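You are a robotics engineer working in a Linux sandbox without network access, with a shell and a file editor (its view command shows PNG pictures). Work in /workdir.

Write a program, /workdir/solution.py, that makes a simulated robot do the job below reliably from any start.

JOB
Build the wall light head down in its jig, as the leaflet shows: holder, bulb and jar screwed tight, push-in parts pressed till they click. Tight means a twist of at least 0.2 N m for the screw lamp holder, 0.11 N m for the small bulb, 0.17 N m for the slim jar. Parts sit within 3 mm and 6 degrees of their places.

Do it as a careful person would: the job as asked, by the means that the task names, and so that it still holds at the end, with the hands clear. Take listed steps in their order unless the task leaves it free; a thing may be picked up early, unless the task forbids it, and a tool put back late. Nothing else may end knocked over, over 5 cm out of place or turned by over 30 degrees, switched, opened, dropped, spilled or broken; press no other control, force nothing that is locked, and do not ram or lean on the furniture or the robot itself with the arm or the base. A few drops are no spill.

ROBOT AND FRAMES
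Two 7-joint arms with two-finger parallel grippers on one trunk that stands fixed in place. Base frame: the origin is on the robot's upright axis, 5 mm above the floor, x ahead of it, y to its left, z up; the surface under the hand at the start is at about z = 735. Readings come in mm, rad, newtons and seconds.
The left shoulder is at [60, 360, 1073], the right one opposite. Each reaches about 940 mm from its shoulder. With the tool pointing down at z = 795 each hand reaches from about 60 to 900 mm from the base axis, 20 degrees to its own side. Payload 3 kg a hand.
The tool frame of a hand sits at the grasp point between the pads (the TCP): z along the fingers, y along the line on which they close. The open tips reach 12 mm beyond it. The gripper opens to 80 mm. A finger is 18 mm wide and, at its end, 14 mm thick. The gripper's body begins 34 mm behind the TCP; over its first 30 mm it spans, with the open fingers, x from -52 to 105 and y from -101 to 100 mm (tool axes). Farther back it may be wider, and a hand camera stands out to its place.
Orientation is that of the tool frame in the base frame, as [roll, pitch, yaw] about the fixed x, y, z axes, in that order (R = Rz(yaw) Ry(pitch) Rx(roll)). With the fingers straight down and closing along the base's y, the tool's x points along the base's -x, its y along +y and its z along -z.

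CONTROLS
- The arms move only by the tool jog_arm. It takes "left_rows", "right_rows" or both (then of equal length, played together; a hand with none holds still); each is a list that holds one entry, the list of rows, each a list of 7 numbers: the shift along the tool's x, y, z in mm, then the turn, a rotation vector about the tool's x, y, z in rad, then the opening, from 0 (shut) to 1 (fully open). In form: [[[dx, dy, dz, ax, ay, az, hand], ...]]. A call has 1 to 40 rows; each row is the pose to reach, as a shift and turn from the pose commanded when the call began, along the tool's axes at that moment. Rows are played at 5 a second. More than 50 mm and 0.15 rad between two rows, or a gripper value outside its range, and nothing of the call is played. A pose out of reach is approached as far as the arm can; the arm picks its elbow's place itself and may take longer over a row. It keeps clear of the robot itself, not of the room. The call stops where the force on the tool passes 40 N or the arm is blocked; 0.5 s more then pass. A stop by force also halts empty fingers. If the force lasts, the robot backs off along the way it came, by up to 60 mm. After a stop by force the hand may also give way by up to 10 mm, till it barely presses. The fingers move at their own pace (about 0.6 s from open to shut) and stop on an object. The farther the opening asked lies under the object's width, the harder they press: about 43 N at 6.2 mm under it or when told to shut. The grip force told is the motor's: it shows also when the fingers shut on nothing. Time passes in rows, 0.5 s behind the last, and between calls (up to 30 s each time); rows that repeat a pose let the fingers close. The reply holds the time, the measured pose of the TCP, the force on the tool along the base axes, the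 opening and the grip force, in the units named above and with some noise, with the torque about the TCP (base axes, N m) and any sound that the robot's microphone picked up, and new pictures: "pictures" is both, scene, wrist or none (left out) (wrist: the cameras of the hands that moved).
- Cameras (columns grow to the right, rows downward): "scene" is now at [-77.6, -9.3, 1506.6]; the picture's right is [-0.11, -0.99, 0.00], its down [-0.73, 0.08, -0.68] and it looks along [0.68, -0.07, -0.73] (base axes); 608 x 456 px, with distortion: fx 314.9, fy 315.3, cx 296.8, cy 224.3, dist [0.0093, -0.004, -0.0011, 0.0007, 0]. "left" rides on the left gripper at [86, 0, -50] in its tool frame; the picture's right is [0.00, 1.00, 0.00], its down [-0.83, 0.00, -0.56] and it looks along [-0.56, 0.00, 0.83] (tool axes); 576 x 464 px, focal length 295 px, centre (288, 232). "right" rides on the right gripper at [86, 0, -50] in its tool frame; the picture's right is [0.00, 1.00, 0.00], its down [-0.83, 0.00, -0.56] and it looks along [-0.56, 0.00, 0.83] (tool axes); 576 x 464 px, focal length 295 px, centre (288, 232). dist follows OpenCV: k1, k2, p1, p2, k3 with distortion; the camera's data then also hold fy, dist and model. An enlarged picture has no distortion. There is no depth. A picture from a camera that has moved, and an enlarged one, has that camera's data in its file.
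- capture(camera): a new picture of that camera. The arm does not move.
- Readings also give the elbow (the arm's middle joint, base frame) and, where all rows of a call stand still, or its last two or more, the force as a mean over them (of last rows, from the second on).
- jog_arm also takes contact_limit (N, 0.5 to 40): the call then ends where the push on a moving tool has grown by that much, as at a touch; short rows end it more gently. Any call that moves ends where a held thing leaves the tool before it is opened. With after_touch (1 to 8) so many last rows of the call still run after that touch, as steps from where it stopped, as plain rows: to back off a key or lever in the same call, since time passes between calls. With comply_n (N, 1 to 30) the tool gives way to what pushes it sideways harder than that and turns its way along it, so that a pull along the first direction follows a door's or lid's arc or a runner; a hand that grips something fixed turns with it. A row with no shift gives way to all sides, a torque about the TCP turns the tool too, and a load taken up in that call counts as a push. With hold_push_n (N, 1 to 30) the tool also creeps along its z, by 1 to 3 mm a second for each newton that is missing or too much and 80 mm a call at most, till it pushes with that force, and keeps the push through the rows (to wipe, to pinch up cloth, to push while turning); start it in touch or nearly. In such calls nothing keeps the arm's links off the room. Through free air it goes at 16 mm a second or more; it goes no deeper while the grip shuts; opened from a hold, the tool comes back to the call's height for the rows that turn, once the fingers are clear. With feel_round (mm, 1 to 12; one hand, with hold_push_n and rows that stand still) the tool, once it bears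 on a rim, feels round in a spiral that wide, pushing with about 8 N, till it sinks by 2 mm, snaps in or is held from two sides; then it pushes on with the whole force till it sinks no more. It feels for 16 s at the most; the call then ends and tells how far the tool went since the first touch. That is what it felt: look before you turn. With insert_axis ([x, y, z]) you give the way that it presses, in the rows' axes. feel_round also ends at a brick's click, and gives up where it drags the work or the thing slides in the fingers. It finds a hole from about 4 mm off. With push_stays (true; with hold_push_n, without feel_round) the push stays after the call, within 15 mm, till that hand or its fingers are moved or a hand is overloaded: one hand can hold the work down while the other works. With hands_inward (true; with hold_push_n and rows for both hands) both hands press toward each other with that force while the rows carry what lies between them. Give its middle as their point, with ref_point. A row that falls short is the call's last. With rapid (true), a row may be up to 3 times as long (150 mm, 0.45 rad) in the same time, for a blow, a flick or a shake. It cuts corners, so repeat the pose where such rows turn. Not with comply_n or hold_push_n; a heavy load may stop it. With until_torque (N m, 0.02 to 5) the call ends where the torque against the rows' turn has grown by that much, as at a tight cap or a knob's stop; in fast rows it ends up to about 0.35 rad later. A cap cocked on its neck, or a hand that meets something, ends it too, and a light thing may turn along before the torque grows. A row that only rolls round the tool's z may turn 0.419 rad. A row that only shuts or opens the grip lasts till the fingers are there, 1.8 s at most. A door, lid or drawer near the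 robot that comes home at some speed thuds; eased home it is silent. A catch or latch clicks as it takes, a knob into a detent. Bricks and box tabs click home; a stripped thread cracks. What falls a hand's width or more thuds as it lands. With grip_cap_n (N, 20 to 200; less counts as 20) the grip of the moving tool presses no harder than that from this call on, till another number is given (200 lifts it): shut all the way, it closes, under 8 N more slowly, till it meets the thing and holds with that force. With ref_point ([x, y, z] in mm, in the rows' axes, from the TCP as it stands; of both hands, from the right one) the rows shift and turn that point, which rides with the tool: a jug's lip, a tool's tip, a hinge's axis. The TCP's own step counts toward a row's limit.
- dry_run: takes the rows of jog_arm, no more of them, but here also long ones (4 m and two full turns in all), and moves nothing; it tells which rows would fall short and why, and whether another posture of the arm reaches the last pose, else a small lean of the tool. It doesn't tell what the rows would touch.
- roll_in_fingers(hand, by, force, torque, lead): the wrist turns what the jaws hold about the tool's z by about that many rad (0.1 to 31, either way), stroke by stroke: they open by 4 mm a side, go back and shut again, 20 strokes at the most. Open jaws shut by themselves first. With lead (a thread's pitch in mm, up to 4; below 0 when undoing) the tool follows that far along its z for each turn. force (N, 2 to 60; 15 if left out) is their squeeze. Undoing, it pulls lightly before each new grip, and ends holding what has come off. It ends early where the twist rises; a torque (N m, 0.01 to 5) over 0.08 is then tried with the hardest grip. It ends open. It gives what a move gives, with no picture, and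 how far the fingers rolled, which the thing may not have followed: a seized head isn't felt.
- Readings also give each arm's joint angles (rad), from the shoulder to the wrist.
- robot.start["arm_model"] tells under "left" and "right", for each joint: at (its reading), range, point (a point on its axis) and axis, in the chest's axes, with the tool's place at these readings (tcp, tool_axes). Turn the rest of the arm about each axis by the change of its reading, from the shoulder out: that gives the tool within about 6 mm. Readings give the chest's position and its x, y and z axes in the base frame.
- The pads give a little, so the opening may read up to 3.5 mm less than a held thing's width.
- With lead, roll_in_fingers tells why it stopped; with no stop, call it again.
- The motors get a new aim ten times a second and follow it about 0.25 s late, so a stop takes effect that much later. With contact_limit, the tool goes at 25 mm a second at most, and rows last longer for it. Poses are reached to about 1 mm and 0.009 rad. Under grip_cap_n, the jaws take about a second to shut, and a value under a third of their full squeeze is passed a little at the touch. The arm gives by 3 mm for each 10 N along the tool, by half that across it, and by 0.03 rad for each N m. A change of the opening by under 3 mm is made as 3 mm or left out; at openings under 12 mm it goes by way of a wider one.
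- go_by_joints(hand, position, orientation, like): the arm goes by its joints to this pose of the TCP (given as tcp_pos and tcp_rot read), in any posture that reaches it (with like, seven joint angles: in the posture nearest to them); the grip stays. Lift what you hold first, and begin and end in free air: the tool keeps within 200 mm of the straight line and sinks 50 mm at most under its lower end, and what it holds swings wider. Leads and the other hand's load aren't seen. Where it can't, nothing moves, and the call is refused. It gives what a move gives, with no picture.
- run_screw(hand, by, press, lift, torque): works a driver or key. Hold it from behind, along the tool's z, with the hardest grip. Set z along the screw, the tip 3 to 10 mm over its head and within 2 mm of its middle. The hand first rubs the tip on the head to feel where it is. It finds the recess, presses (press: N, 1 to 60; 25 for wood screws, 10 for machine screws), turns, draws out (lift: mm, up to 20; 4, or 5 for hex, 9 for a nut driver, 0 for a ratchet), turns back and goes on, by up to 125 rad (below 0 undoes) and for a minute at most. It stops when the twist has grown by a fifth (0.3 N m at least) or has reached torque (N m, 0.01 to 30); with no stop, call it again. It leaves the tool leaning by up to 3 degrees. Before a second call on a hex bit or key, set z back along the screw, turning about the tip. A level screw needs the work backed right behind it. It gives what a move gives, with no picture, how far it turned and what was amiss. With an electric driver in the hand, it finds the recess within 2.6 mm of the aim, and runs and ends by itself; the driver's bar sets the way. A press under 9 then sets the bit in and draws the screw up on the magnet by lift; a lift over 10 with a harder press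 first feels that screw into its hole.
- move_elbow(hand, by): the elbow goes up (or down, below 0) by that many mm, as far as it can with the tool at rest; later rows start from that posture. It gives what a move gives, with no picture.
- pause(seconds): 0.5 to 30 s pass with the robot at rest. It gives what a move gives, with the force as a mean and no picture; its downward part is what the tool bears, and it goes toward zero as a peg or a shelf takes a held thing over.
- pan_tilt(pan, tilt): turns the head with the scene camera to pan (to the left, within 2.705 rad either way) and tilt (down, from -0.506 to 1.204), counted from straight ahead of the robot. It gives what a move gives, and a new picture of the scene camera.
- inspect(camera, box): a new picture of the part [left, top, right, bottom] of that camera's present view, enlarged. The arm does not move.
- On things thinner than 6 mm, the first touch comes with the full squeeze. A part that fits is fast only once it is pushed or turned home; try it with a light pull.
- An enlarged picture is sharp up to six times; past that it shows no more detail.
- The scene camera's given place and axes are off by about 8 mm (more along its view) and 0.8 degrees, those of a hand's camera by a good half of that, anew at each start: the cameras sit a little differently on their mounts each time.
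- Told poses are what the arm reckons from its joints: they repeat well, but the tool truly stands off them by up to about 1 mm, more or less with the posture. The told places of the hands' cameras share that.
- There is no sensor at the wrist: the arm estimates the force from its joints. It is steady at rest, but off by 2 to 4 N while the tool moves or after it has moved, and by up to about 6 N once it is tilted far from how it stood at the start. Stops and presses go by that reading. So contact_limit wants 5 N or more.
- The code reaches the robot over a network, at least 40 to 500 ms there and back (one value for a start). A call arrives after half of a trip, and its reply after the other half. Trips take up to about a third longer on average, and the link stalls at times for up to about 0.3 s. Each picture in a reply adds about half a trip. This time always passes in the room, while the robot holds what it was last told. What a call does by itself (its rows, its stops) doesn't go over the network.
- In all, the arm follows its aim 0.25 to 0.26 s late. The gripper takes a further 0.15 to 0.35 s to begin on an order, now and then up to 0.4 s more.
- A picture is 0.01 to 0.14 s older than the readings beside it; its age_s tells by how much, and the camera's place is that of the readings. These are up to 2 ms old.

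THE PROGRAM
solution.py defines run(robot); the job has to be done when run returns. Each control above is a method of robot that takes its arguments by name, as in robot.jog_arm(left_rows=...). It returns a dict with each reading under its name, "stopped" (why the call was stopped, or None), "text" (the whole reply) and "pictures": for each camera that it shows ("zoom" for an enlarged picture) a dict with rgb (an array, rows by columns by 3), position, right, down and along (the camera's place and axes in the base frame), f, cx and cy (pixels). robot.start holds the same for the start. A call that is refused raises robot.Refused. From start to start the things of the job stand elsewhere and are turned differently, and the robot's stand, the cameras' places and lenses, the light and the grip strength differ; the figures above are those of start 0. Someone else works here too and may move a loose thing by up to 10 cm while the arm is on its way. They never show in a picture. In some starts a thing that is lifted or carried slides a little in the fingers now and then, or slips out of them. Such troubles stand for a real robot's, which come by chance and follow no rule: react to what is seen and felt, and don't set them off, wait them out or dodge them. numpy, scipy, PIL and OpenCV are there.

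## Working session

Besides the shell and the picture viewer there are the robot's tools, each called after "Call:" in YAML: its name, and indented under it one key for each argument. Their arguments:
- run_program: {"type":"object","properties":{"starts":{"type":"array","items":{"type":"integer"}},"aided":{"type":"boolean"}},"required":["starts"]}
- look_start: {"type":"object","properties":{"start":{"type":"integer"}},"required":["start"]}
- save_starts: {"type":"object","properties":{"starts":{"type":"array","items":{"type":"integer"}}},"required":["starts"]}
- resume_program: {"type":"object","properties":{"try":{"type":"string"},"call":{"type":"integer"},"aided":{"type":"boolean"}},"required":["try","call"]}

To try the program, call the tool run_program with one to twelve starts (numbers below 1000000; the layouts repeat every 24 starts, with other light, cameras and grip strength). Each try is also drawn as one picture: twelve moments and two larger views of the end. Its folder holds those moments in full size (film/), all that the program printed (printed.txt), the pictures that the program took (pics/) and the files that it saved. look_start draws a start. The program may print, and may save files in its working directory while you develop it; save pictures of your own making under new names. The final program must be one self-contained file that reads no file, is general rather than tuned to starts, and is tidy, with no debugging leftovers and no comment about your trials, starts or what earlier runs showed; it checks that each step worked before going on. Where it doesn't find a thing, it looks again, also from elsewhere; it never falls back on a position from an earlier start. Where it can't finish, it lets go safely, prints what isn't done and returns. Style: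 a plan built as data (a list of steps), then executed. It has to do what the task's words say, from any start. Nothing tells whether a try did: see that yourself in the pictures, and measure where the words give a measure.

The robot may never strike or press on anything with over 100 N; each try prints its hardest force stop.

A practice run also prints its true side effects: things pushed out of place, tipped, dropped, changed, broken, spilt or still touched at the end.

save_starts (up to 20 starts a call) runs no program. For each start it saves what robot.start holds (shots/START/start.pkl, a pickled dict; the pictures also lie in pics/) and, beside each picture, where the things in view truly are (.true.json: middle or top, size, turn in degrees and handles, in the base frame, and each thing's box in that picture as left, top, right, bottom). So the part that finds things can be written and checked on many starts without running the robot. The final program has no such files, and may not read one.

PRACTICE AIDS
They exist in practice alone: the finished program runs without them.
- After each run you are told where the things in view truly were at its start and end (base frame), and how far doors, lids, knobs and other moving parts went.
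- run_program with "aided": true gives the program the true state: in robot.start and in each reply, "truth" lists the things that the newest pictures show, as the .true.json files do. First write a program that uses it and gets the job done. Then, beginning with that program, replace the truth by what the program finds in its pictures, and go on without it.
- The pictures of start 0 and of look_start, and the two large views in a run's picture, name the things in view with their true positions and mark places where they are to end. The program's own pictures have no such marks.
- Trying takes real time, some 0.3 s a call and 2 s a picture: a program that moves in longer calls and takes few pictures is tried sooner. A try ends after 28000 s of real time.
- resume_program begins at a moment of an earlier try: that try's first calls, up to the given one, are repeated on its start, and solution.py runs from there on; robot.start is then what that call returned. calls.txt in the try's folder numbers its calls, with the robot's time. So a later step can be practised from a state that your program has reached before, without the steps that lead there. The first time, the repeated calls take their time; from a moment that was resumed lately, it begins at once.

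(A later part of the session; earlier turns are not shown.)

```bash
cd /workdir && ls -la . src dev && wc -l src/*.py && cat src/00_head.py src/10_shape.py
```

```text
.:
total 80
drwxr-xr-x  9 agent agent  4096 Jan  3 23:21 .
drwxr-xr-x 22 root  root   4096 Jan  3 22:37 ..
drwxr-xr-x  2 agent agent  4096 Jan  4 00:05 dev
drwxr-xr-x  2 agent agent  4096 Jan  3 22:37 pics
drwxr-xr-x 26 agent agent  4096 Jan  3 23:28 runs
drwxr-xr-x 26 agent agent  4096 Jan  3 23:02 shots
-rw-r--r--  1 agent agent 35591 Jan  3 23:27 solution.py
drwxr-xr-x  2 agent agent  4096 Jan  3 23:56 src
drwxr-xr-x  3 agent agent  4096 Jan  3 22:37 start0
-rw-r--r--  1 agent agent   728 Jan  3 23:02 tools_truth.py
drwxr-xr-x  2 agent agent  4096 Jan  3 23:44 v

dev:
total 88
drwxr-xr-x 2 agent agent 4096 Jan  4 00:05 .
drwxr-xr-x 9 agent agent 4096 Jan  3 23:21 ..
-rw-r--r-- 1 agent agent 1104 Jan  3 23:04 base0.py
-rw-r--r-- 1 agent agent 1123 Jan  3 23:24 cal.pkl
-rw-r--r-- 1 agent agent  309 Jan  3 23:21 dat.py
-rw-r--r-- 1 agent agent 1207 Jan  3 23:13 e1.py
-rw-r--r-- 1 agent agent 1910 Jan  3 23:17 e2.py
-rw-r--r-- 1 agent agent 1527 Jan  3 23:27 e3.py
-rw-r--r-- 1 agent agent 5586 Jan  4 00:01 lab.py
-rw-r--r-- 1 agent agent  784 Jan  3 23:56 lab2.py
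-rw-r--r-- 1 agent agent 1457 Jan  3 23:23 m1.py
-rw-r--r-- 1 agent agent  657 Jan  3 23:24 m2.py
-rw-r--r-- 1 agent agent 1540 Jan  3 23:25 m3.py
-rw-r--r-- 1 agent agent 1007 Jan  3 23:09 mont.py
-rw-r--r-- 1 agent agent 3068 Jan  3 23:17 mot0.py
-rw-r--r-- 1 agent agent 1149 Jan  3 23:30 s1.py
-rw-r--r-- 1 agent agent 1643 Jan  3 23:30 s2.py
-rw-r--r-- 1 agent agent 2707 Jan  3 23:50 s3.py
-rw-r--r-- 1 agent agent 1309 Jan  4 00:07 s4.py
-rw-r--r-- 1 agent agent  879 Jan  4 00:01 s5.py
-rw-r--r-- 1 agent agent 1253 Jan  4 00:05 s6.py

src:
total 72
drwxr-xr-x 2 agent agent  4096 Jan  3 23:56 .
drwxr-xr-x 9 agent agent  4096 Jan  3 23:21 ..
-rw-r--r-- 1 agent agent  1992 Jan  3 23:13 00_head.py
-rw-r--r-- 1 agent agent 12171 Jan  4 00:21 10_shape.py
-rw-r--r-- 1 agent agent  5176 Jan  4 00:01 20_parts.py
-rw-r--r-- 1 agent agent  9042 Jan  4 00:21 30_fit.py
-rw-r--r-- 1 agent agent 11004 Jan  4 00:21 35_search.py
-rw-r--r-- 1 agent agent  4008 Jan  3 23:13 40_kin.py
-rw-r--r-- 1 agent agent  8180 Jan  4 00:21 50_arm.py
-rw-r--r-- 1 agent agent  4010 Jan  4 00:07 60_bench.py
   90 src/00_head.py
  229 src/10_shape.py
   64 src/20_parts.py
  182 src/30_fit.py
  190 src/35_search.py
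   72 src/40_kin.py
  176 src/50_arm.py
   83 src/60_bench.py
 1086 total
"""Builds the wall light head down in its jig, in the order of the leaflet.

Lengths are in mm, angles in rad, and a pose is a 4 x 4 matrix in the base frame.
"""
import itertools
from collections import namedtuple

import cv2
import numpy as np
from scipy.spatial.transform import Rotation

cv2.setNumThreads(1)

PI = np.pi
DEG = PI / 180
X, Y, Z = np.eye(3)


class Trouble(Exception):
    """A step did not work out as it was tried."""


# ---------------------------------------------------------------- poses

def unit(v):
    v = np.asarray(v, float)
    return v / np.maximum(np.linalg.norm(v, axis=-1, keepdims=True), 1e-12)


def norm(v):
    return float(np.linalg.norm(v))


def pose(position=(0, 0, 0), axes=None):
    out = np.eye(4)
    out[:3, 3] = position
    if axes is not None:
        out[:3, :3] = axes[:3, :3]
    return out


def shift(x=0.0, y=0.0, z=0.0):
    return pose((x, y, z))


def turn(vector):
    return pose(axes=cv2.Rodrigues(np.asarray(vector, float))[0])


def turn_about(point, vector):
    return pose(point) @ turn(vector) @ pose(-np.asarray(point))


def rotvec(frame):
    return Rotation.from_matrix(frame[..., :3, :3]).as_rotvec()


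def swing(a, b):
    """The shortest rotation vector that takes direction a to direction b."""
    axis = np.cross(a, b)
    return unit(axis) * np.arctan2(norm(axis), np.dot(a, b))


def inv(frame):
    return pose(-frame[:3, :3].T @ frame[:3, 3], frame[:3, :3].T)


def apply(frame, points):
    return np.asarray(points, float) @ frame[:3, :3].T + frame[:3, 3]


def gap(a, b):
    """Distance and angle between two poses."""
    return norm(a[:3, 3] - b[:3, 3]), norm(rotvec(inv(a) @ b))


def between(a, b, share):
    axes = a @ turn(share * rotvec(inv(a) @ b))
    return pose(a[:3, 3] + share * (b[:3, 3] - a[:3, 3]), axes)


def heading(frame):
    return np.arctan2(frame[1, 0], frame[0, 0])


def wrap(angle, period=2 * PI):
    return (angle + period / 2) % period - period / 2


DOWN = turn(PI * Y)


# ---------------------------------------------------------------- solid models

WOOD, WHITE, GREY, BLACK, RED, BRASS, ORANGE, STEEL, GLASS = range(9)

Block = namedtuple("Block", "colour x y z")
Lathe = namedtuple("Lathe", "colour profile at", defaults=[(0, 0)])


def tube(colour, inner, outer, low, high, at=(0, 0)):
    return Lathe(colour, [(inner, low), (outer, low), (outer, high), (inner, high)], at)


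def fence(colour, x, y, z, wall):
    """Four walls round the opening x by y."""
    wide = (x[0] - wall, x[1] + wall)
    return [Block(colour, wide, (y[0] - wall, y[0]), z), Block(colour, wide, (y[1], y[1] + wall), z),
            Block(colour, (wide[0], x[0]), y, z), Block(colour, (x[1], wide[1]), y, z)]


def both_sides(colour, x, y, z):
    return [Block(colour, x, y, z), Block(colour, x, (-y[1], -y[0]), z)]


def spread(low, high, step, least=1):
    count = max(least, int(round(abs(high - low) / step)))
    return low + (high - low) * (np.arange(count) + 0.5) / count


def sample(count, most):
    """Up to most indices, scattered evenly over count."""
    return np.arange(count) if count <= most else (np.arange(most) * 0.618034 % 1 * count).astype(int)


def columns(*parts):
    count = max(len(np.atleast_2d(part)) for part in parts)
    return np.hstack([np.broadcast_to(part, (count, np.shape(part)[-1])) for part in parts])


class Shape:
    """A union of blocks and of solids of revolution (profiles of (r, z), counter-clockwise).

    marks are mouths of holes (x, y, z, r) that show all round; r is negative where they face down.
    """

    def __init__(self, *solids, marks=(), step=2.0):
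        self.step = step
        blocks = [solid for solid in solids if isinstance(solid, Block)]
        self.lathes = [solid for solid in solids if isinstance(solid, Lathe)]
        self.boxes = np.array([block[1:] for block in blocks], float).reshape(-1, 3, 2)
        self.cones = np.array([(*lathe.at, *a, *b, lathe.colour) for lathe in self.lathes
                               for a, b in zip(lathe.profile, np.roll(lathe.profile, -1, axis=0))
                               if a[0] + b[0] > 0], float).reshape(-1, 7)
        self.colours = np.array([block.colour for block in blocks] + list(self.cones[:, 6]), int)
        edges = np.vstack([edge for box in self.boxes for edge in self.box_edges(box)]
                          + [edge for lathe in self.lathes for edge in self.rims(lathe)])
        first, second, both = (self.distance(edges[:, :3] + a * edges[:, 6:9] + b * edges[:, 9:]) > 0
                               for a, b in ((0.05, -0.04), (-0.04, 0.05), (0.05, 0.05)))
        free = np.where(both, first & second, first | second)
        self.edges = np.vstack([edges[free]] + [self.circle((x, y), abs(r), z, (0, np.sign(r)), (0, -np.sign(r)))
                                                for x, y, z, r in marks])
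        self.low, self.high = edges[:, :3].min(axis=0), edges[:, :3].max(axis=0)
        self.middle = (self.low + self.high) / 2
        self.radius = np.linalg.norm(edges[:, :3] - self.middle, axis=1).max()
        skin = np.vstack(list(self.faces(1.6 * step)))
        self.skin = skin[self.distance(skin[:, :3] + 0.1 * skin[:, 3:6]) > 0]
        self.points = np.vstack([self.skin[:, :3], self.edges[::2, :3]])
        self.colour = np.bincount(self.skin[:, 6].astype(int)).argmax()
        self.known_looks = {}

    def box_edges(self, box):
        for k, i, j in itertools.product(range(3), (0, 1), (0, 1)):
            along, first, second = np.roll(np.eye(3), -k, axis=0)
            corner = first * box[(k + 1) % 3, i] + second * box[(k + 2) % 3, j]
            points = corner + np.outer(spread(*box[k], self.step), along)
            yield columns(points, along, first * (2 * i - 1), second * (2 * j - 1))

    def circle(self, at, r, z, first, second, step=None):
        angles = spread(0, 2 * PI, (step or self.step) / r, 8)
        out = np.outer(np.cos(angles), X) + np.outer(np.sin(angles), Y)
        return columns(r * out + (*at, z), np.cross(Z, out),
                       first[0] * out + first[1] * Z, second[0] * out + second[1] * Z)

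    def rims(self, lathe):
        profile = np.array(lathe.profile, float)
        normals = unit(np.roll(profile, -1, axis=0) - profile)[:, ::-1] * (1, -1)
        for (r, z), before, after in zip(profile, np.roll(normals, 1, axis=0), normals):
            if r > 0 and before[0] * after[1] > before[1] * after[0]:
                yield self.circle(lathe.at, r, z, before, after)

    def faces(self, step):
        """Points of the surface, with normal and colour."""
        for (box, colour), k, i in itertools.product(zip(self.boxes, self.colours), range(3), (0, 1)):
            ticks = [[box[k, i]] if n == k else spread(*box[n], step) for n in range(3)]
            yield columns(list(itertools.product(*ticks)), np.eye(3)[k] * (2 * i - 1), [colour])
        for x, y, r0, z0, r1, z1, colour in self.cones:
            normal = unit((z1 - z0, r0 - r1))
            for share in spread(0, 1, step / np.hypot(r1 - r0, z1 - z0)):
                ring = self.circle((x, y), r0 + share * (r1 - r0), z0 + share * (z1 - z0), normal, normal, step)
                yield columns(ring[:, :3], ring[:, 6:9], [colour])

    def outline(self, eye):
        """Points where the surface turns away from the eye, with tangent and outward direction."""
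        sight = eye - self.edges[:, :3]
        edges = self.edges[(sight * self.edges[:, 6:9]).sum(axis=1) * (sight * self.edges[:, 9:]).sum(axis=1) < 0]
        found = [np.hstack([edges[:, :6], edges[:, 6:9] + 0.99 * edges[:, 9:]])]
        for x, y, r0, z0, r1, z1, _ in self.cones[self.cones[:, 5] > self.cones[:, 3] + 1.2]:
            cos = (r0 + (eye[2] - z0) * (r1 - r0) / (z1 - z0)) / max(np.hypot(eye[0] - x, eye[1] - y), 1e-6)
            if abs(cos) < 1:
                shares = spread(0, 1, self.step / np.hypot(r1 - r0, z1 - z0))
                for angle in np.arctan2(eye[1] - y, eye[0] - x) + np.arccos(cos) * np.array([1, -1]):
                    out = np.array([np.cos(angle), np.sin(angle), 0])
                    run = (r1 - r0) * out + (z1 - z0) * Z
                    side = np.empty((len(shares), 9))
                    side[:, :3] = r0 * out + (x, y, z0) + np.outer(shares, run)
                    side[:, 3:6], side[:, 6:] = run / norm(run), out
                    found.append(side)
        found = np.vstack(found)
        return found[:, :3], found[:, 3:6], unit(found[:, 6:])

    def showing(self, eye, points, outward):
        """Which outline points the shape itself does not hide, and which have one colour on both sides."""
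        depth, colour = self.hit(eye, np.vstack([points + 0.15 * outward, points - 0.3 * outward]) - eye)
        beside, (behind, own) = depth[:len(points)], colour.reshape(2, -1)
        return beside > 0.997, np.isfinite(beside) & (behind == own)

    def looks(self, eye):
        """A sample of what shows from about that side: outline points, their tangents, skin points, their colours."""
        key = tuple(np.round(6 * unit(eye - self.middle)))
        if key not in self.known_looks:
            eye = self.middle + 400 * unit(np.add(key, 0.01))
            points, tangents, outward = self.outline(eye)
            skin = self.skin[(unit(eye - self.skin[:, :3]) * self.skin[:, 3:6]).sum(axis=1) > 0.3]
            rim, face = sample(len(points), 200), sample(len(skin), 100)
            shown, faint = self.showing(eye, points[rim], outward[rim])
            rim = rim[shown & ~faint]
            face = face[self.hit(eye, skin[face, :3] - eye)[0] > 0.998]
            rim, face = rim[sample(len(rim), 56)], face[sample(len(face), 32)]
            self.known_looks[key] = points[rim], tangents[rim], skin[face, :3], skin[face, 6].astype(int)
        return self.known_looks[key]

    def hit(self, eye, rays):
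        """Where each ray first meets the shape, in lengths of the ray, and the colour there."""
        depths = []
        with np.errstate(divide="ignore", invalid="ignore"):
            if len(self.boxes):
                near, far = -np.inf, np.inf
                for k in range(3):
                    a, b = (np.outer(1 / rays[:, k], self.boxes[:, k, i] - eye[k]) for i in (0, 1))
                    near, far = np.maximum(near, np.minimum(a, b)), np.minimum(far, np.maximum(a, b))
                depths.append(np.where((near < far) & (near > 0), near, np.inf))
            if len(self.cones):
                x, y, r0, z0, r1, z1, _ = self.cones.T
                rise = np.where(z1 == z0, 0.01, z1 - z0)
                slope = (r1 - r0) / rise
                ox, oy, r = eye[0] - x, eye[1] - y, r0 + slope * (eye[2] - z0)
                dx, dy, dz = rays.T[:, :, None]
                a = dx * dx + dy * dy - (slope * dz) ** 2
                b = ox * dx + oy * dy - r * slope * dz
                root = np.sqrt(b * b - a * (ox * ox + oy * oy - r * r))
                both = np.stack([-b - root, root - b]) / a
                share = (eye[2] - z0 + both * dz) / rise
                depths.append(np.where((share >= 0) & (share <= 1) & (both > 0), both, np.inf).min(axis=0))
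        depths = np.hstack(depths)
        return depths.min(axis=1), self.colours[depths.argmin(axis=1)]

    def distance(self, points):
        """Distance of points from the surface, negative inside."""
        least = np.full(len(points), np.inf)
        for box in self.boxes:
            over = np.maximum(box[:, 0] - points, points - box[:, 1])
            outside = np.maximum(over, 0)
            least = np.minimum(least, np.sqrt(np.einsum("ij,ij->i", outside, outside))
                               + np.minimum(over.max(axis=1), 0))
        for lathe in self.lathes:
            start = np.array(lathe.profile, float)
            dr, dz = (np.roll(start, -1, axis=0) - start).T
            r = np.hypot(points[:, 0] - lathe.at[0], points[:, 1] - lathe.at[1])[:, None] - start[:, 0]
            z = points[:, 2:] - start[:, 1]
            share = np.clip((r * dr + z * dz) / (dr * dr + dz * dz), 0, 1)
            away = np.hypot(r - share * dr, z - share * dz)[:, 2 * start[:, 0] + dr > 0].min(axis=1)
            crossings = ((z >= 0) != (z >= dz)) & ((z * dr - r * dz) * dz > 0)
            least = np.minimum(least, np.where(crossings.sum(axis=1) % 2, -away, away))
        return least


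class Thing:
    """A shape with a place."""

    def __init__(self, name, shape, place):
        self.name, self.shape, self.place = name, shape, place

    @property
    def middle(self):
        return apply(self.place, self.shape.middle)

    def at(self, place):
        return Thing(self.name, self.shape, place)

    def distance(self, points, far):
        """The least distance of points from the thing, or far if it is more than that."""
        points = apply(inv(self.place), points)
        near = ((points > self.shape.low - far) & (points < self.shape.high + far)).all(axis=1)
        return min(far, self.shape.distance(points[near]).min()) if near.any() else far


def room_between(things, others, far):
    """The least distance between two sets of things, or far if it is more than that."""
    for thing, other in itertools.product(things, others):
        if far > -3 and norm(thing.middle - other.middle) < thing.shape.radius + other.shape.radius + far:
            for a, b in ((thing, other), (other, thing)):
                far = min(far, a.distance(apply(b.place, b.shape.points), max(far, 0)))
    return far


def in_sight(eye, points, things):
    """Which points no thing hides from the eye."""
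    rays = points - eye
    length = np.linalg.norm(rays, axis=1)
    free = np.ones(len(points), bool)
    for thing in things:
        middle = thing.middle - eye
        along = np.clip(rays @ middle / length, 0, length)
        near = free & (middle @ middle - 2 * along * (rays @ middle) / length + along ** 2 < thing.shape.radius ** 2)
        if near.any() and thing.shape.colour != GLASS:
            depth = thing.shape.hit(apply(inv(thing.place), eye), rays[near] @ thing.place[:3, :3])[0]
            free[near] = (1 - depth) * length[near] < 1.2
    return free
```

```bash
cd /workdir && cat src/20_parts.py src/30_fit.py
```

```text
# ---------------------------------------------------------------- the kit, each part as it stands in the jig

POST = [(0, 18), (4, 18), (4, 96), (2, 98), (0, 98)]
BOARD = 9.0
SHAPES = {
    "jig": Shape(Block(STEEL, (-80, 100), (-70, 70), (2.3, 10)), Block(WOOD, (-78, 98), (-68, 68), (10, 18)),
                 tube(WHITE, 42.3, 44.4, 18, 58), *fence(WOOD, (-7, 7), (-7, 7), (18, 36), 9.2),
                 Lathe(WOOD, POST, (66.8, 39.8)), Lathe(WOOD, POST, (66.8, -39.8)), step=4),
    "leaflet": Shape(Block(WHITE, (0, 3), (-210, 210), (0, 297)), step=12),
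    "left board": Shape(Block(WOOD, (-75, 195), (-237, 73), (-BOARD, 0)), tube(WHITE, 42.3, 44.4, 0, 40),
                        tube(WOOD, 7.5, 15, 0, 16, (140, -195)), step=4),
    "right board": Shape(Block(WOOD, (-234, 36), (-135, 175), (-BOARD, 0)),
                         *fence(WOOD, (0, 12.7), (-51, 51), (0, 20), 8),
                         *fence(WOOD, (-206.6, -191.4), (-112.4, -91.2), (0, 10), 8),
                         *fence(WOOD, (-151.6, -136.4), (-112.4, -91.2), (0, 10), 8),
                         tube(WOOD, 6.1, 13, 0, 11.3, (-84, -100)), tube(WOOD, 3.5, 11, 0, 16, (-24, -100)), step=4),
    "hood": Shape(Lathe(BLACK, [(0, 17), (8, 17), (62, 50), (62, 52), (0, 52)]),
                  Lathe(STEEL, [(0, 52), (4.9, 52), (4.9, 148.5), (3.7, 150), (0, 150)]),
                  Block(BLACK, (-6, 6), (-6, 6), (0, 17)), step=3),
    "disc": Shape(Lathe(WHITE, [(5.6, 0), (40.5, 0), (41.9, 1.5), (41.9, 4.6), (40.5, 6), (13, 6), (13, 20),
                                (6.8, 20), (5.6, 19)]), marks=[(0, 0, 19, 5.6)]),
    "spacer": Shape(Lathe(GREY, [(6.8, 0), (9.95, 0), (9.95, 44), (6.8, 44), (5.6, 43), (5.6, 1)]),
                    marks=[(0, 0, 43, 5.6)], step=1.5),
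    "lid": Shape(Lathe(BRASS, [(6.2, 0.2), (25.9, 0.2), (25.9, 15), (24, 15), (23, 14), (23, 3), (6.2, 3)])),
    "holder": Shape(Lathe(WHITE, [(6.7, 0.1), (13.5, 0.1), (13.5, 36.9), (8.8, 36.9), (7.3, 35.5), (7.3, 18),
                                  (5.3, 18), (5.3, 1.5)]), marks=[(0, 0, 35.5, 7.3), (0, 0, 1.5, -5.3)], step=1.5),
    "sleeve": Shape(Lathe(RED, [(15.3, 0.1), (18, 0.1), (18, 21.9), (15.3, 21.9), (14.2, 21), (14.2, 1)])),
    "pipe": Shape(tube(BLACK, 42.9, 44.9, 0, 110), *fence(BLACK, (50.5, 89.5), (-32.5, 32.5), (0, 40), 2.5),
                  Block(BLACK, (43, 48), (-35, 35), (0, 40)), Block(BLACK, (50.5, 89.5), (-32.5, 32.5), (0, 22)),
                  *both_sides(BLACK, (89, 92), (35, 41), (0, 37)), *both_sides(BLACK, (28, 43), (32, 35), (0, 40)),
                  *both_sides(BLACK, (37, 43), (22, 32), (0, 40)),
                  Block(WHITE, (50.5, 62.7), (-32.5, 32.5), (22, 32.3)), Block(WHITE, (77.3, 89.5), (-32.5, 32.5), (22, 32.3)),
                  Block(WHITE, (62.7, 77.3), (-4.7, 4.7), (22, 32.3)),
                  *both_sides(WHITE, (62.7, 77.3), (25.3, 32.5), (22, 32.3)), step=3),
    "connector": Shape(Block(WHITE, (-7, 7), (-10, 10), (2, 31)), Block(WHITE, (-5.8, 5.8), (-8.8, 8.8), (0, 2)),
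                       *both_sides(ORANGE, (-4.7, 4.7), (1, 8), (31, 34)), step=1.2),
    "cover": Shape(Block(BLACK, (-22, 22), (-35, 35), (6, 28.1)), *both_sides(BLACK, (-18, 18), (30, 32), (0, 6)),
                   Lathe(BLACK, [(6.1, 28.1), (9.4, 28.1), (9.4, 40), (7.1, 40), (6.1, 39.2)], (0, -14)),
                   marks=[(11, 19, 28.1, 3.4)]),
    "grommet": Shape(Lathe(GREY, [(0, 0), (4.6, 0), (5.8, 1.2), (5.8, 9), (9, 9), (9, 19), (5, 26), (0, 26)]), step=1),
    "plate": Shape(Block(BLACK, (9, 12), (-50, 50), (0, 100)), Block(BLACK, (-12, 9), (9, 29), (63, 68)),
                   *both_sides(BLACK, (1.8, 9), (42, 46), (0, 40)), *both_sides(BLACK, (1.8, 4.9), (36.5, 42), (0, 40)),
                   marks=[(-3, 19, 68, 3.8)], step=3),
    "pin": Shape(Lathe(WHITE, [(0, 0), (1.8, 0), (3, 1.2), (3, 15), (7, 15), (7, 27), (6, 28), (0, 28)]), step=1),
    "bulb": Shape(Lathe(STEEL, [(0, 0), (3, 0), (6.7, 5), (6.7, 20), (0, 20)]),
                  Lathe(WHITE, [(0, 20), (8.3, 20), (15.6, 36), (15.6, 48), (14.8, 52.5), (11.5, 57.5), (6.2, 61), (0, 62)]),
                  step=1.5),
    "jar": Shape(Lathe(GLASS, [(0, 0), (21.3, 0), (21.3, 15), (26, 22), (26, 93), (24, 95), (0, 95)])),
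    "collar": Shape(Lathe(BLACK, [(39, 0), (41, 0), (42.4, 2), (42.4, 7), (47, 7), (47, 10.3), (30, 10.3), (30, 24.6), (27.2, 24.6),
                                  (27.2, 7.5), (39, 7.5)])),
}
LEAFLET_STAND = Shape(Block(WHITE, (-8, 150), (-220, 220), (-12, 302)), step=12)

# How things may lie about, in the order in which they are looked for.
UPRIGHT, FLAT, UPSIDE_DOWN = pose(), turn(PI / 2 * X), turn(PI * X)
ATTITUDES = {
    "jig": [UPRIGHT], "leaflet": [turn(0.51 * Y)], "hood": [UPRIGHT], "pipe": [UPRIGHT], "left board": [UPRIGHT],
    "right board": [UPRIGHT], "plate": [UPRIGHT], "disc": [UPRIGHT], "collar": [UPRIGHT], "cover": [UPRIGHT],
    "lid": [UPRIGHT], "sleeve": [UPRIGHT, FLAT], "bulb": [UPRIGHT, turn(78 * DEG * X)], "holder": [UPRIGHT, FLAT],
    "spacer": [UPRIGHT, FLAT], "connector": [UPRIGHT, FLAT, turn(PI / 2 * Y)],
    "grommet": [UPRIGHT, FLAT], "pin": [UPRIGHT, FLAT, UPSIDE_DOWN], "jar": [UPRIGHT, FLAT],
}


# ---------------------------------------------------------------- fitting models to pictures

PALENESS = np.array([-0.72, 0, 1])  # of red, green and blue; nil for wood, in light and in shade


class Offset:
    """A small correction of a camera's pose."""

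    def __init__(self):
        self.place = np.eye(4)


class View:
    """One picture, with the camera's pose and the hands where they stood when it was taken."""

    def __init__(self, picture, mount, slack, hands):
        self.rgb = np.ascontiguousarray(picture["rgb"], dtype=np.uint8)
        axes = np.array([picture["right"], picture["down"], picture["along"]]).T
        self.told = pose(picture["position"], Rotation.from_matrix(axes).as_matrix())
        self.f, self.centre = picture["f"], np.array([picture["cx"], picture["cy"]]) - 0.5
        self.size = np.array(self.rgb.shape[1::-1])
        self.mount, self.slack, self.hands = mount, slack, hands
        self.blurred = {}

    @property
    def camera(self):
        return self.told @ self.mount.place @ self.slack.place

    def pixels(self, local):
        return self.f * local[..., :2] / np.maximum(local[..., 2:], 1) + self.centre

    def project(self, points):
        return self.pixels(apply(inv(self.camera), points))

    def inside(self, pixels, margin=3):
        return ((pixels > margin) & (pixels < self.size - 1 - margin)).all(axis=-1)

    def remoteness(self, point):
        """The distance of a point from the camera, and more if it is hidden or not well in the picture."""
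        aside = np.abs(2 * self.project(point) / self.size - 1).max()
        return norm(point - self.camera[:3, 3]) + 200 * min(aside, 2) ** 8 + 300 * (not self.sees(point[None], [])[0])

    def on_level(self, pixels, height):
        """Where the rays through pixels meet a level plane."""
        flat = (np.asarray(pixels, float) - self.centre) / self.f
        camera = self.camera
        rays = flat @ camera[:3, :2].T + camera[:3, 2]
        return camera[:3, 3] + rays * (height - camera[2, 3]) / np.minimum(rays[..., 2:], -0.05)

    def smooth(self, scale):
        if scale not in self.blurred:
            self.blurred[scale] = cv2.GaussianBlur(self.rgb, (0, 0), 0.7 * scale)
        return self.blurred[scale]

    def sees(self, points, things):
        """Which points no thing and no hand hides."""
        return in_sight(self.camera[:3, 3], points, [*things, *self.hands])

    def contour(self, thing, others, most):
        """Visible outline points of a thing in its own frame, their normals in the picture, and which are faint."""
        local = inv(self.camera) @ thing.place
        points, tangents, outward = thing.shape.outline(inv(local)[:3, 3])
        pixels = self.pixels(apply(local, points))
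        run = self.pixels(apply(local, points + tangents)) - pixels
        long = np.linalg.norm(run, axis=1) * apply(local, points)[:, 2] / self.f > 0.25
        keep = np.flatnonzero(self.inside(pixels) & long)
        keep = keep[sample(len(keep), 2 * most)]
        shown, faint = thing.shape.showing(inv(local)[:3, 3], points[keep], outward[keep])
        shown[shown] = self.sees(apply(thing.place, points + 0.15 * outward)[keep[shown]], others)
        return points[keep[shown]], unit(run[keep[shown], ::-1] * (1, -1)), faint[shown]

    def edges(self, pixels, normals, reach, glass):
        """For each outline pixel, how far along its normal the picture's edge lies, and how clear it is."""
        scale = 4 if reach >= 20 else 2 if reach >= 9 or glass else 1
        channels = np.column_stack([np.eye(3), PALENESS * (4 if glass else 1.5)]).astype(np.float32)
        steps = np.arange(-int(reach / scale) - 4, int(reach / scale) + 5) * scale
        line = pixels[:, None] + steps[:, None] * normals[:, None]
        aside = 2 * scale * (normals[:, ::-1] * (1, -1))[:, None]
        left, middle, right = (cv2.remap(self.smooth(scale), (line + k * aside).astype(np.float32), None,
                                         cv2.INTER_LINEAR, borderMode=cv2.BORDER_REPLICATE) @ channels
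                               for k in (-1, 0, 1))
        profile = (left + middle + right) / 3
        slope = np.linalg.norm(profile[:, 2:] - profile[:, :-2], axis=2)
        askew = np.linalg.norm(right - left, axis=2)[:, 2:-2] / 2
        before, here, after = slope[:, :-2], slope[:, 1:-1], slope[:, 2:]
        contrast = np.maximum(here - askew - np.percentile(slope, 20, axis=1, keepdims=True), 0)
        contrast /= 40 + profile[:, 2:-2, :3].mean(axis=2)
        clear = contrast ** 2 / (contrast ** 2 + 0.05 ** 2) * (here >= before) * (here > after)
        merit = clear * contrast ** 0.3 * np.exp(-(steps[2:-2] / reach) ** 2)
        best = np.arange(len(pixels)), merit.argmax(axis=1)
        bend = np.minimum(before[best] + after[best] - 2 * here[best], -1e-3)
        return steps[2:-2][best[1]] + scale * np.clip((before[best] - after[best]) / (2 * bend), -1, 1), clear[best]


Match = namedtuple("Match", "view thing points normals faint found clear grain")


def match(view, thing, others, reach, most=120):
    """Pairs the outline of a thing with the edges of a picture up to reach mm away."""
    points, normals, faint = view.contour(thing, [other for other in others if other is not thing], most)
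    if len(points) < 6:
        return None
    local = apply(inv(view.camera) @ thing.place, points)
    grain = np.median(local[:, 2]) / view.f
    pixels = view.pixels(local)
    offsets, clear = view.edges(pixels, normals, float(np.clip(reach / grain, 2.5, 60)), thing.shape.colour == GLASS)
    return Match(view, thing, points, normals, faint, (pixels * normals).sum(axis=1) + offsets, clear, grain)


def misses(pair):
    local = apply(inv(pair.view.camera) @ pair.thing.place, pair.points)
    return (pair.view.pixels(local) * pair.normals).sum(axis=1) - pair.found, local


def share_found(pairs):
    hits, lacks = 0.0, 8.0
    for pair in pairs:
        found = pair.clear / (1 + (misses(pair)[0] / max(1.0, 0.3 / pair.grain)) ** 4)
        hits, lacks = hits + found.sum(), lacks + (1 - found) @ np.where(pair.faint, 0.3, 1)
    return hits / (hits + lacks)


def leeway(place, angle, height=None, lean=None):
    """How far a pose may be off: along x and y, about z, along z, and about x and y."""
    height, lean = place if height is None else height, angle if lean is None else lean
    return np.array([place, place, height, lean, lean, angle], float)


SLACK = leeway(0.25, 0.0008)


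def members(item):
    return item if isinstance(item, tuple) else (item,)


def sensitivities(pair, local, items):
    """How the misses of a match change with a shift and a turn of each item."""
    push = np.column_stack([pair.normals, -(pair.normals * local[:, :2]).sum(axis=1) / local[:, 2]])
    push *= pair.view.f / local[:, 2:]
    jacobian = np.zeros((len(push), len(items), 6))
    for k, item in enumerate(items):
        if item in (pair.view.mount, pair.view.slack):
            jacobian[:, k] = -np.hstack([push, np.cross(local, push)])
        elif pair.thing in members(item):
            way = push @ pair.view.camera[:3, :3].T
            jacobian[:, k] = np.hstack([way, np.cross(apply(pair.thing.place, pair.points) - members(item)[0].middle, way)])
    return jacobian.reshape(len(push), -1)


def fit(views, things, free, others=(), reaches=(4, 2, 1, 0.5), most=120):
    """Moves things and cameras till the outlines lie on the pictures' edges.

    free maps each camera offset, thing, or tuple of things that move as one, to its leeway.
    Returns the share of each thing's outline that was found.
    """
    stiff = np.concatenate([np.zeros(0), *free.values()]) ** -2.0
    moved = np.zeros(len(stiff))
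    others = list(dict.fromkeys([*things, *others]))
    for reach in reaches:
        pairs = [match(view, thing, others, reach, most) for view in views for thing in things]
        pairs = [pair for pair in pairs if pair]
        for width in (0.6, 0.35, 0.2) if free else ():
            normal, pull = np.diag(stiff), stiff * moved
            for pair in pairs:
                miss, local = misses(pair)
                jacobian = sensitivities(pair, local, free)
                sigma = max(0.6, width * reach / pair.grain)
                weight = pair.clear / (1 + (miss / sigma) ** 2 / 2) ** 2 / (1.5 + 0.5 * sigma) ** 2
                normal += jacobian.T @ (jacobian * weight[:, None])
                pull += jacobian.T @ (weight * miss)
            steps = -np.linalg.solve(normal, pull)
            moved += steps
            for item, step in zip(free, steps.reshape(-1, 6)):
                if isinstance(item, Offset):
                    item.place = item.place @ pose(step[:3], turn(step[3:]))
                    continue
                change = pose(step[:3]) @ turn_about(members(item)[0].middle, step[3:])
                for thing in members(item):
                    thing.place = change @ thing.place
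    return [share_found([pair for pair in pairs if pair.thing is thing]) for thing in things]
```

```bash
cd /workdir && cat src/35_search.py src/40_kin.py
```

```text
# ---------------------------------------------------------------- searching pictures for a shape

BEARINGS = 8


def ramp(value, zero, one):
    return np.clip((value - zero) / (one - zero), 0, 1)


def square(size):
    return np.ones((int(size) | 1,) * 2, np.uint8)


class Clues:
    """How well each spot of an overview suits each colour and each direction of edge."""

    def __init__(self, view):
        self.view = view
        red, green, blue = cv2.split(np.log(cv2.GaussianBlur(view.rgb.astype(np.float32), (0, 0), 1.3) + 8))
        tones = cv2.merge([green, red - green, green - blue])[::2, ::2]
        warm = tones[(tones[..., 1] > 0.04) & (tones[..., 2] > 0.08)]
        light, redness, yellowness = cv2.split(tones - np.median(warm[::7] if len(warm) else tones[0], axis=0))
        self.warmth = redness + yellowness
        plain = ramp(self.warmth, -0.09, -0.19)
        colours = {WHITE: ramp(self.warmth, -0.05, -0.15) * ramp(light, -0.7, -0.2), STEEL: plain,
                   GREY: plain * ramp(light, 0.55, 0.3),
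                   BLACK: np.maximum(plain * ramp(light, 0.25, 0), ramp(light, -1, -1.4)),
                   RED: ramp(redness - yellowness, 0.25, 0.45), BRASS: ramp(yellowness - redness, 0.14, 0.24),
                   ORANGE: ramp(np.minimum(redness, yellowness), 0.08, 0.2)}
        colours[WOOD] = colours[GLASS] = 1 - np.max(list(colours.values()), axis=0)
        self.colours = np.array([255 * colours[key] for key in sorted(colours)], np.uint8)
        slopes = [cv2.Sobel(tone, -1, 1, 0) + 1j * cv2.Sobel(tone, -1, 0, 1)
                  for tone in (1.6 * green, 5 * cv2.GaussianBlur(red - blue, (0, 0), 1.5))]
        squared = sum(slope ** 2 for slope in slopes)
        power = np.abs(squared) + 1e-9
        strength = power ** 2 / (power ** 2 + max(14 * np.median(power[::4, ::4]), 0.02) ** 2)
        self.edges = {0: [np.uint8(255 * strength * ramp(np.real(squared * np.exp(-2j * PI * k / BEARINGS)) / power,
                                                         0.65, 0.88)) for k in range(BEARINGS)]}
        self.table = self.free = self.table_top()

    def table_top(self):
        """The hull of the large patches of wood."""
        wood = cv2.erode(np.uint8(self.colours[WOOD, ::4, ::4] > 200), square(3))
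        patches = cv2.findContours(wood, cv2.RETR_EXTERNAL, cv2.CHAIN_APPROX_SIMPLE)[0]
        large = [patch for patch in patches if cv2.contourArea(patch) > 0.02 * wood.size]
        top = np.zeros_like(wood)
        if large:
            cv2.fillConvexPoly(top, cv2.convexHull(np.vstack(large)), 1)
        return cv2.dilate(top, square(3))[None]

    def near_edges(self, level):
        """For each direction, the strongest edge round each spot, in a picture shrunk by 2 ** level."""
        if level not in self.edges:
            size = 2 ** level
            self.edges[level] = np.array([cv2.blur(cv2.dilate(cv2.blur(edges, (3, 3)), square(1.5 * size)),
                                                   (size + 1, size + 1))[::size, ::size] for edges in self.edges[0]])
        return self.edges[level]

    def uncovered(self, things, height):
        """Where a level plane shows between the things and the hands, in a picture shrunk by 8."""
        grid = np.stack(np.meshgrid(*(np.arange(0, side, 8) for side in self.view.size)), axis=-1)
        return np.uint8(self.view.sees(self.view.on_level(grid.reshape(-1, 2), height), things)).reshape(grid.shape[:2])

    def leave_out(self, things, height):
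        self.free = cv2.erode(self.uncovered(things, height), square(3), borderValue=0) & self.table

    def mark_glass(self, boards, height):
        """Glass shows as a patch less warm than the table or the board behind it."""
        bare = self.uncovered(boards, height)
        shown = self.free[0] > 0
        board, table = (np.median([0, *self.warmth[::4, ::4][shown & (bare == kind)]]) for kind in (0, 1))
        usual = cv2.resize(np.where(bare, table, board), self.warmth.shape[::-1])
        self.colours[GLASS] = 255 * ramp(cv2.blur(self.warmth, (3, 3)) - usual, -0.015, -0.05)

    def read(self, maps, layers, pixels):
        scale = round(self.view.size[0] / maps.shape[2])
        column = np.clip((pixels[..., 0] / scale + 0.5).astype(int), 0, maps.shape[2] - 1)
        row = np.clip((pixels[..., 1] / scale + 0.5).astype(int), 0, maps.shape[1] - 1)
        return maps[layers, row, column]

    def loose(self, colour, pixels):
        """How far pixels on the table show a colour that no known thing accounts for."""
        return self.read(self.colours, colour, pixels) / 255 * self.read(self.free, 0, pixels)

    def tally(self, shape, place, shifts, tolerance):
        """For each shift of a shape: outline found, outline in sight, colour found, colour in sight."""
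        view = self.view
        local = inv(view.camera) @ place
        outline, tangents, skin, colours = shape.looks(inv(local)[:3, 3])
        shifts = (shifts @ view.camera[:3, :3]).astype(np.float32)[:, None]
        run = view.pixels(apply(local, outline + tangents)) - view.pixels(apply(local, outline))
        bearings = np.round(np.arctan2(run[:, 0], -run[:, 1]) / PI * BEARINGS).astype(int) % BEARINGS
        level = int(np.clip(np.round(np.log2(1.3 * tolerance * view.f / max(local[2, 3], 50))), 1, 5))
        sums = []
        for points, maps, layers in ((outline, self.near_edges(level), bearings), (skin, self.colours, colours)):
            pixels = view.pixels(apply(local, points).astype(np.float32) + shifts)
            free = self.read(self.free, 0, pixels)
            sums += [(self.read(maps, layers, pixels) * free).mean(axis=1) / 255, free.mean(axis=1)]
        return np.array(sums)

    def overlap(self, thing, others):
        """The area where a thing's colours show within its silhouette, and that of both taken together."""
        view, shape = self.view, thing.shape
        local = inv(view.camera) @ thing.place
        grain = max(apply(local, shape.middle)[2], 50) / view.f
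        corners = view.pixels(apply(local, shape.points[::5]))
        low, high = np.clip([corners.min(axis=0) - 10 / grain, corners.max(axis=0) + 10 / grain], 0, view.size)
        step = max(2, shape.radius / grain / 30)
        grid = np.stack(np.meshgrid(*(np.arange(a, b + 1, step) for a, b in zip(low, high))), axis=-1)
        eye, rays = inv(local)[:3, 3], columns((grid.reshape(-1, 2) - view.centre) / view.f, [1]) @ local[:3, :3]
        depth, colour = shape.hit(eye, rays)
        inside = np.isfinite(depth)
        halo = cv2.dilate(np.uint8(inside).reshape(grid.shape[:2]), square(20 / grain / step)).ravel() > inside
        inside &= self.read(self.table, 0, grid).ravel() > 0
        inside[inside] = view.sees(apply(thing.place, eye + rays[inside] * depth[inside, None]), others)
        within, around = grid.reshape(-1, 2)[inside], grid.reshape(-1, 2)[halo & (shape.colour != WOOD)]
        shown = self.read(self.colours, colour[inside], within) / 255
        areas = np.array([shown.sum(), len(shown) + 0.5 * self.loose(shape.colour, around).sum()])
        return areas * (step * grain) ** 2 + (0, 0.08 * shape.radius ** 2)


def resting(shape, attitude):
    """The pose of a shape that lies on the origin in the given attitude."""
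    middle = apply(attitude, shape.middle)
    return pose((-middle[0], -middle[1], -apply(attitude, shape.points)[:, 2].min()), attitude)


def nearest(clues, point, count):
    return sorted(clues, key=lambda clue: clue.view.remoteness(point))[:count]


def sunk(thing, others):
    """How deep a thing would reach into the others."""
    points = apply(thing.place, thing.shape.points[sample(len(thing.shape.points), 400)])
    return -min([other.distance(points, 0) for other in others], default=0)


def candidates(clues, shape, attitudes, grounds, cell, step):
    """Poses in which a shape suits the pictures, on square cells of ground: the best first, no two alike."""
    ticks = spread(-cell / 2, cell / 2, step)
    shifts = np.array(list(itertools.product(ticks, ticks, [0])))
    around = grounds[:, None, :3, 3] + shifts * (1 + shape.radius / cell) + min(shape.high - shape.low) / 2 * Z
    shown = sum(clue.loose(shape.colour, clue.view.project(around)) for clue in clues)
    seen = sum(clue.read(clue.free, 0, clue.view.project(around)) for clue in clues)
    places = []
    for attitude in attitudes:
        same_all_round = not len(shape.boxes) and abs(attitude[2, 2]) > 0.99
        yaws = [0] if same_all_round else spread(0, 2 * PI, 1.6 * step / shape.radius)
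        places += [turn(yaw * Z) @ resting(shape, attitude) for yaw in yaws]
    found = []
    for ground in grounds[(shown > 0.5 * seen + 0.2).sum(axis=1) > 2]:
        near = nearest(clues, ground[:3, 3], 3)
        for place in ground @ np.array(places):
            outline, outline_seen, colour, colour_seen = sum(clue.tally(shape, place, shifts, 0.7 * step)
                                                             for clue in near)
            merit = outline / (outline_seen + 0.3) * (0.3 + colour / (colour_seen + 0.3))
            found.append((merit.max(), pose(shifts[merit.argmax()]) @ place))
    given = []
    for _, place in sorted(found, key=lambda entry: -entry[0])[:400]:
        middle = place @ pose(shape.middle)
        if all(norm((middle - other)[:3, 3]) > 3 * step or gap(middle, other)[1] > 0.5 for other in given):
            given.append(middle)
            yield place


def search(clues, shape, attitudes, grounds, cell, others, play, hints=()):
    """The merit, from 0 to 1, and the pose of the likeliest place of a shape; play is its leeway."""
    step = max(3.0, shape.radius / 11)

    def judged(place, reach):
        thing = Thing("guess", shape, place)
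        near = nearest(clues, thing.middle, 5)
        share, = fit([clue.view for clue in near[:4]], [thing], {thing: play}, others,
                     np.geomspace(reach, 1.3, 5), most=70)
        common, whole = sum(clue.overlap(thing, others) for clue in near)
        return share ** 0.6 * (common / whole) ** 1.5 * ramp(sunk(thing, others), 7, 2.5), thing.place

    free = (place for place in candidates(clues, shape, attitudes, grounds, cell, step)
            if shape.colour != GLASS or sunk(Thing("guess", shape, shift(z=3) @ place), others) < 2.5)
    tried = [judged(place, 1.3 * step) for place in [*hints, *itertools.islice(free, 10)]]
    chance = np.random.default_rng(0)
    centre = shape.skin[:, :3].mean(axis=0)
    for pivot in (None, None, None, centre, shape.middle, None, None, None) if tried else ():
        place = max(tried, key=lambda entry: entry[0])[1]
        nudge = chance.normal(size=6) * np.minimum(play, leeway(1.5, 2.5 / shape.radius))
        change = turn_about(apply(place, centre), nudge[3:]) if pivot is None else turn_about(apply(place, pivot), PI * Z)
        tried.append(judged(pose(nudge[:3]) @ change @ place, 3 + 0.4 * step))
    return max(tried, key=lambda entry: entry[0], default=(0.0, None))


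# ---------------------------------------------------------------- the arm's joints

class Chain:
    """Forward and inverse kinematics of one arm, for many postures at once."""

    def __init__(self, model, chest):
        self.home = np.array(model["at"])
        self.low, self.high = np.array(model["range"]).T
        self.points = apply(chest, model["point"])
        self.axes = unit(model["axis"]) @ chest[:3, :3].T
        tool_axes = Rotation.from_matrix(np.array(model["tool_axes"]).T).as_matrix()
        self.tool = chest @ pose(model["tcp"], tool_axes)
        self.skew = np.array([np.cross(np.eye(3), axis) for axis in self.axes])
        self.easy = (self.low + self.high) / 2
        self.easy[[1, 3, 5]] = 0.2, 1.9, 1.1

    def forward(self, joints):
        """Tool poses, joint points and joint axes for rows of joint angles."""
        change = np.atleast_2d(joints) - self.home
        count = len(change)
        sin, cos = np.sin(change)[..., None, None], np.cos(change)[..., None, None]
        turns = np.eye(3) + sin * self.skew + (1 - cos) * (self.skew @ self.skew)
        links = np.diff(np.vstack([self.points, self.tool[:3, 3]]), axis=0)
        frame, place = np.eye(3)[None], np.tile(self.points[0], (count, 1))
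        points, axes = np.empty((2, count, 7, 3))
        for k in range(7):
            points[:, k], axes[:, k] = place, frame @ self.axes[k]
            frame = frame @ turns[:, k]
            place = place + frame @ links[k]
        tools = np.tile(np.eye(4), (count, 1, 1))
        tools[:, :3, :3], tools[:, :3, 3] = frame @ self.tool[:3, :3], place
        return tools, points, axes

    def track(self, goals, joints, rounds=24):
        """Joint angles that reach the goals from the given ones, and what each posture costs."""
        goals = np.asarray(goals).reshape(-1, 4, 4)
        joints = np.array(np.broadcast_to(joints, (len(goals), 7)))
        for k in range(rounds + 1):
            tools, points, axes = self.forward(joints)
            miss = np.hstack([(goals[:, :3, 3] - tools[:, :3, 3]) / 400,
                              rotvec(goals[:, :3, :3] @ tools[:, :3, :3].swapaxes(1, 2))])
            if k == rounds:
                break
            lever = np.cross(axes, tools[:, None, :3, 3] - points) / 400
            jacobian = np.concatenate([lever, axes], axis=2).swapaxes(1, 2)
            wish = np.maximum(self.low + 0.45 - joints, 0) - np.maximum(joints - self.high + 0.45, 0)
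            wish[:, 2] -= 0.25 * joints[:, 2]
            wish *= 0.8 * (k < rounds - 3)
            rest = miss[..., None] - jacobian @ wish[..., None]
            gram = jacobian @ jacobian.swapaxes(1, 2) + 0.002 * np.eye(6)
            step = wish + (jacobian.swapaxes(1, 2) @ np.linalg.solve(gram, rest))[..., 0]
            step /= np.maximum(np.abs(step).max(axis=1, keepdims=True) / 0.5, 1)
            joints = np.clip(joints + step, self.low, self.high)
        room = np.minimum(joints - self.low, self.high - joints)
        cost = (12 * (np.maximum(0.45 - room, 0) ** 2).sum(axis=1)
                + (joints - self.easy) ** 2 @ [0.03, 0.05, 0.5, 0.05, 0.08, 0.05, 0.02]
                + 8 * np.maximum(0.85 - joints[:, 3], 0) ** 2
                + 8 * np.maximum(0.35 - joints[:, 5], 0) ** 2)
        return joints, np.where(np.linalg.norm(miss, axis=1) < 0.003, cost, np.inf)

    def solve(self, goals):
        """The easiest elbow-up posture for each goal, and its cost (infinite if out of reach)."""
        goals = np.asarray(goals).reshape(-1, 4, 4)
        reach = goals[:, :3, 3] - 200 * goals[:, :3, 2] - self.points[0]
        seeds = np.tile(self.easy, (2, len(goals), 1))
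        seeds[..., 0] = np.arctan2(reach[:, 1], reach[:, 0]) * np.sign(self.axes[0, 2])
        seeds[..., 6] += [[-1.4], [1.4]]
        joints, cost = self.track(np.concatenate([goals, goals]), seeds.reshape(-1, 7))
        best = cost.reshape(2, -1).argmin(axis=0) * len(goals) + np.arange(len(goals))
        return joints[best], cost[best]
```

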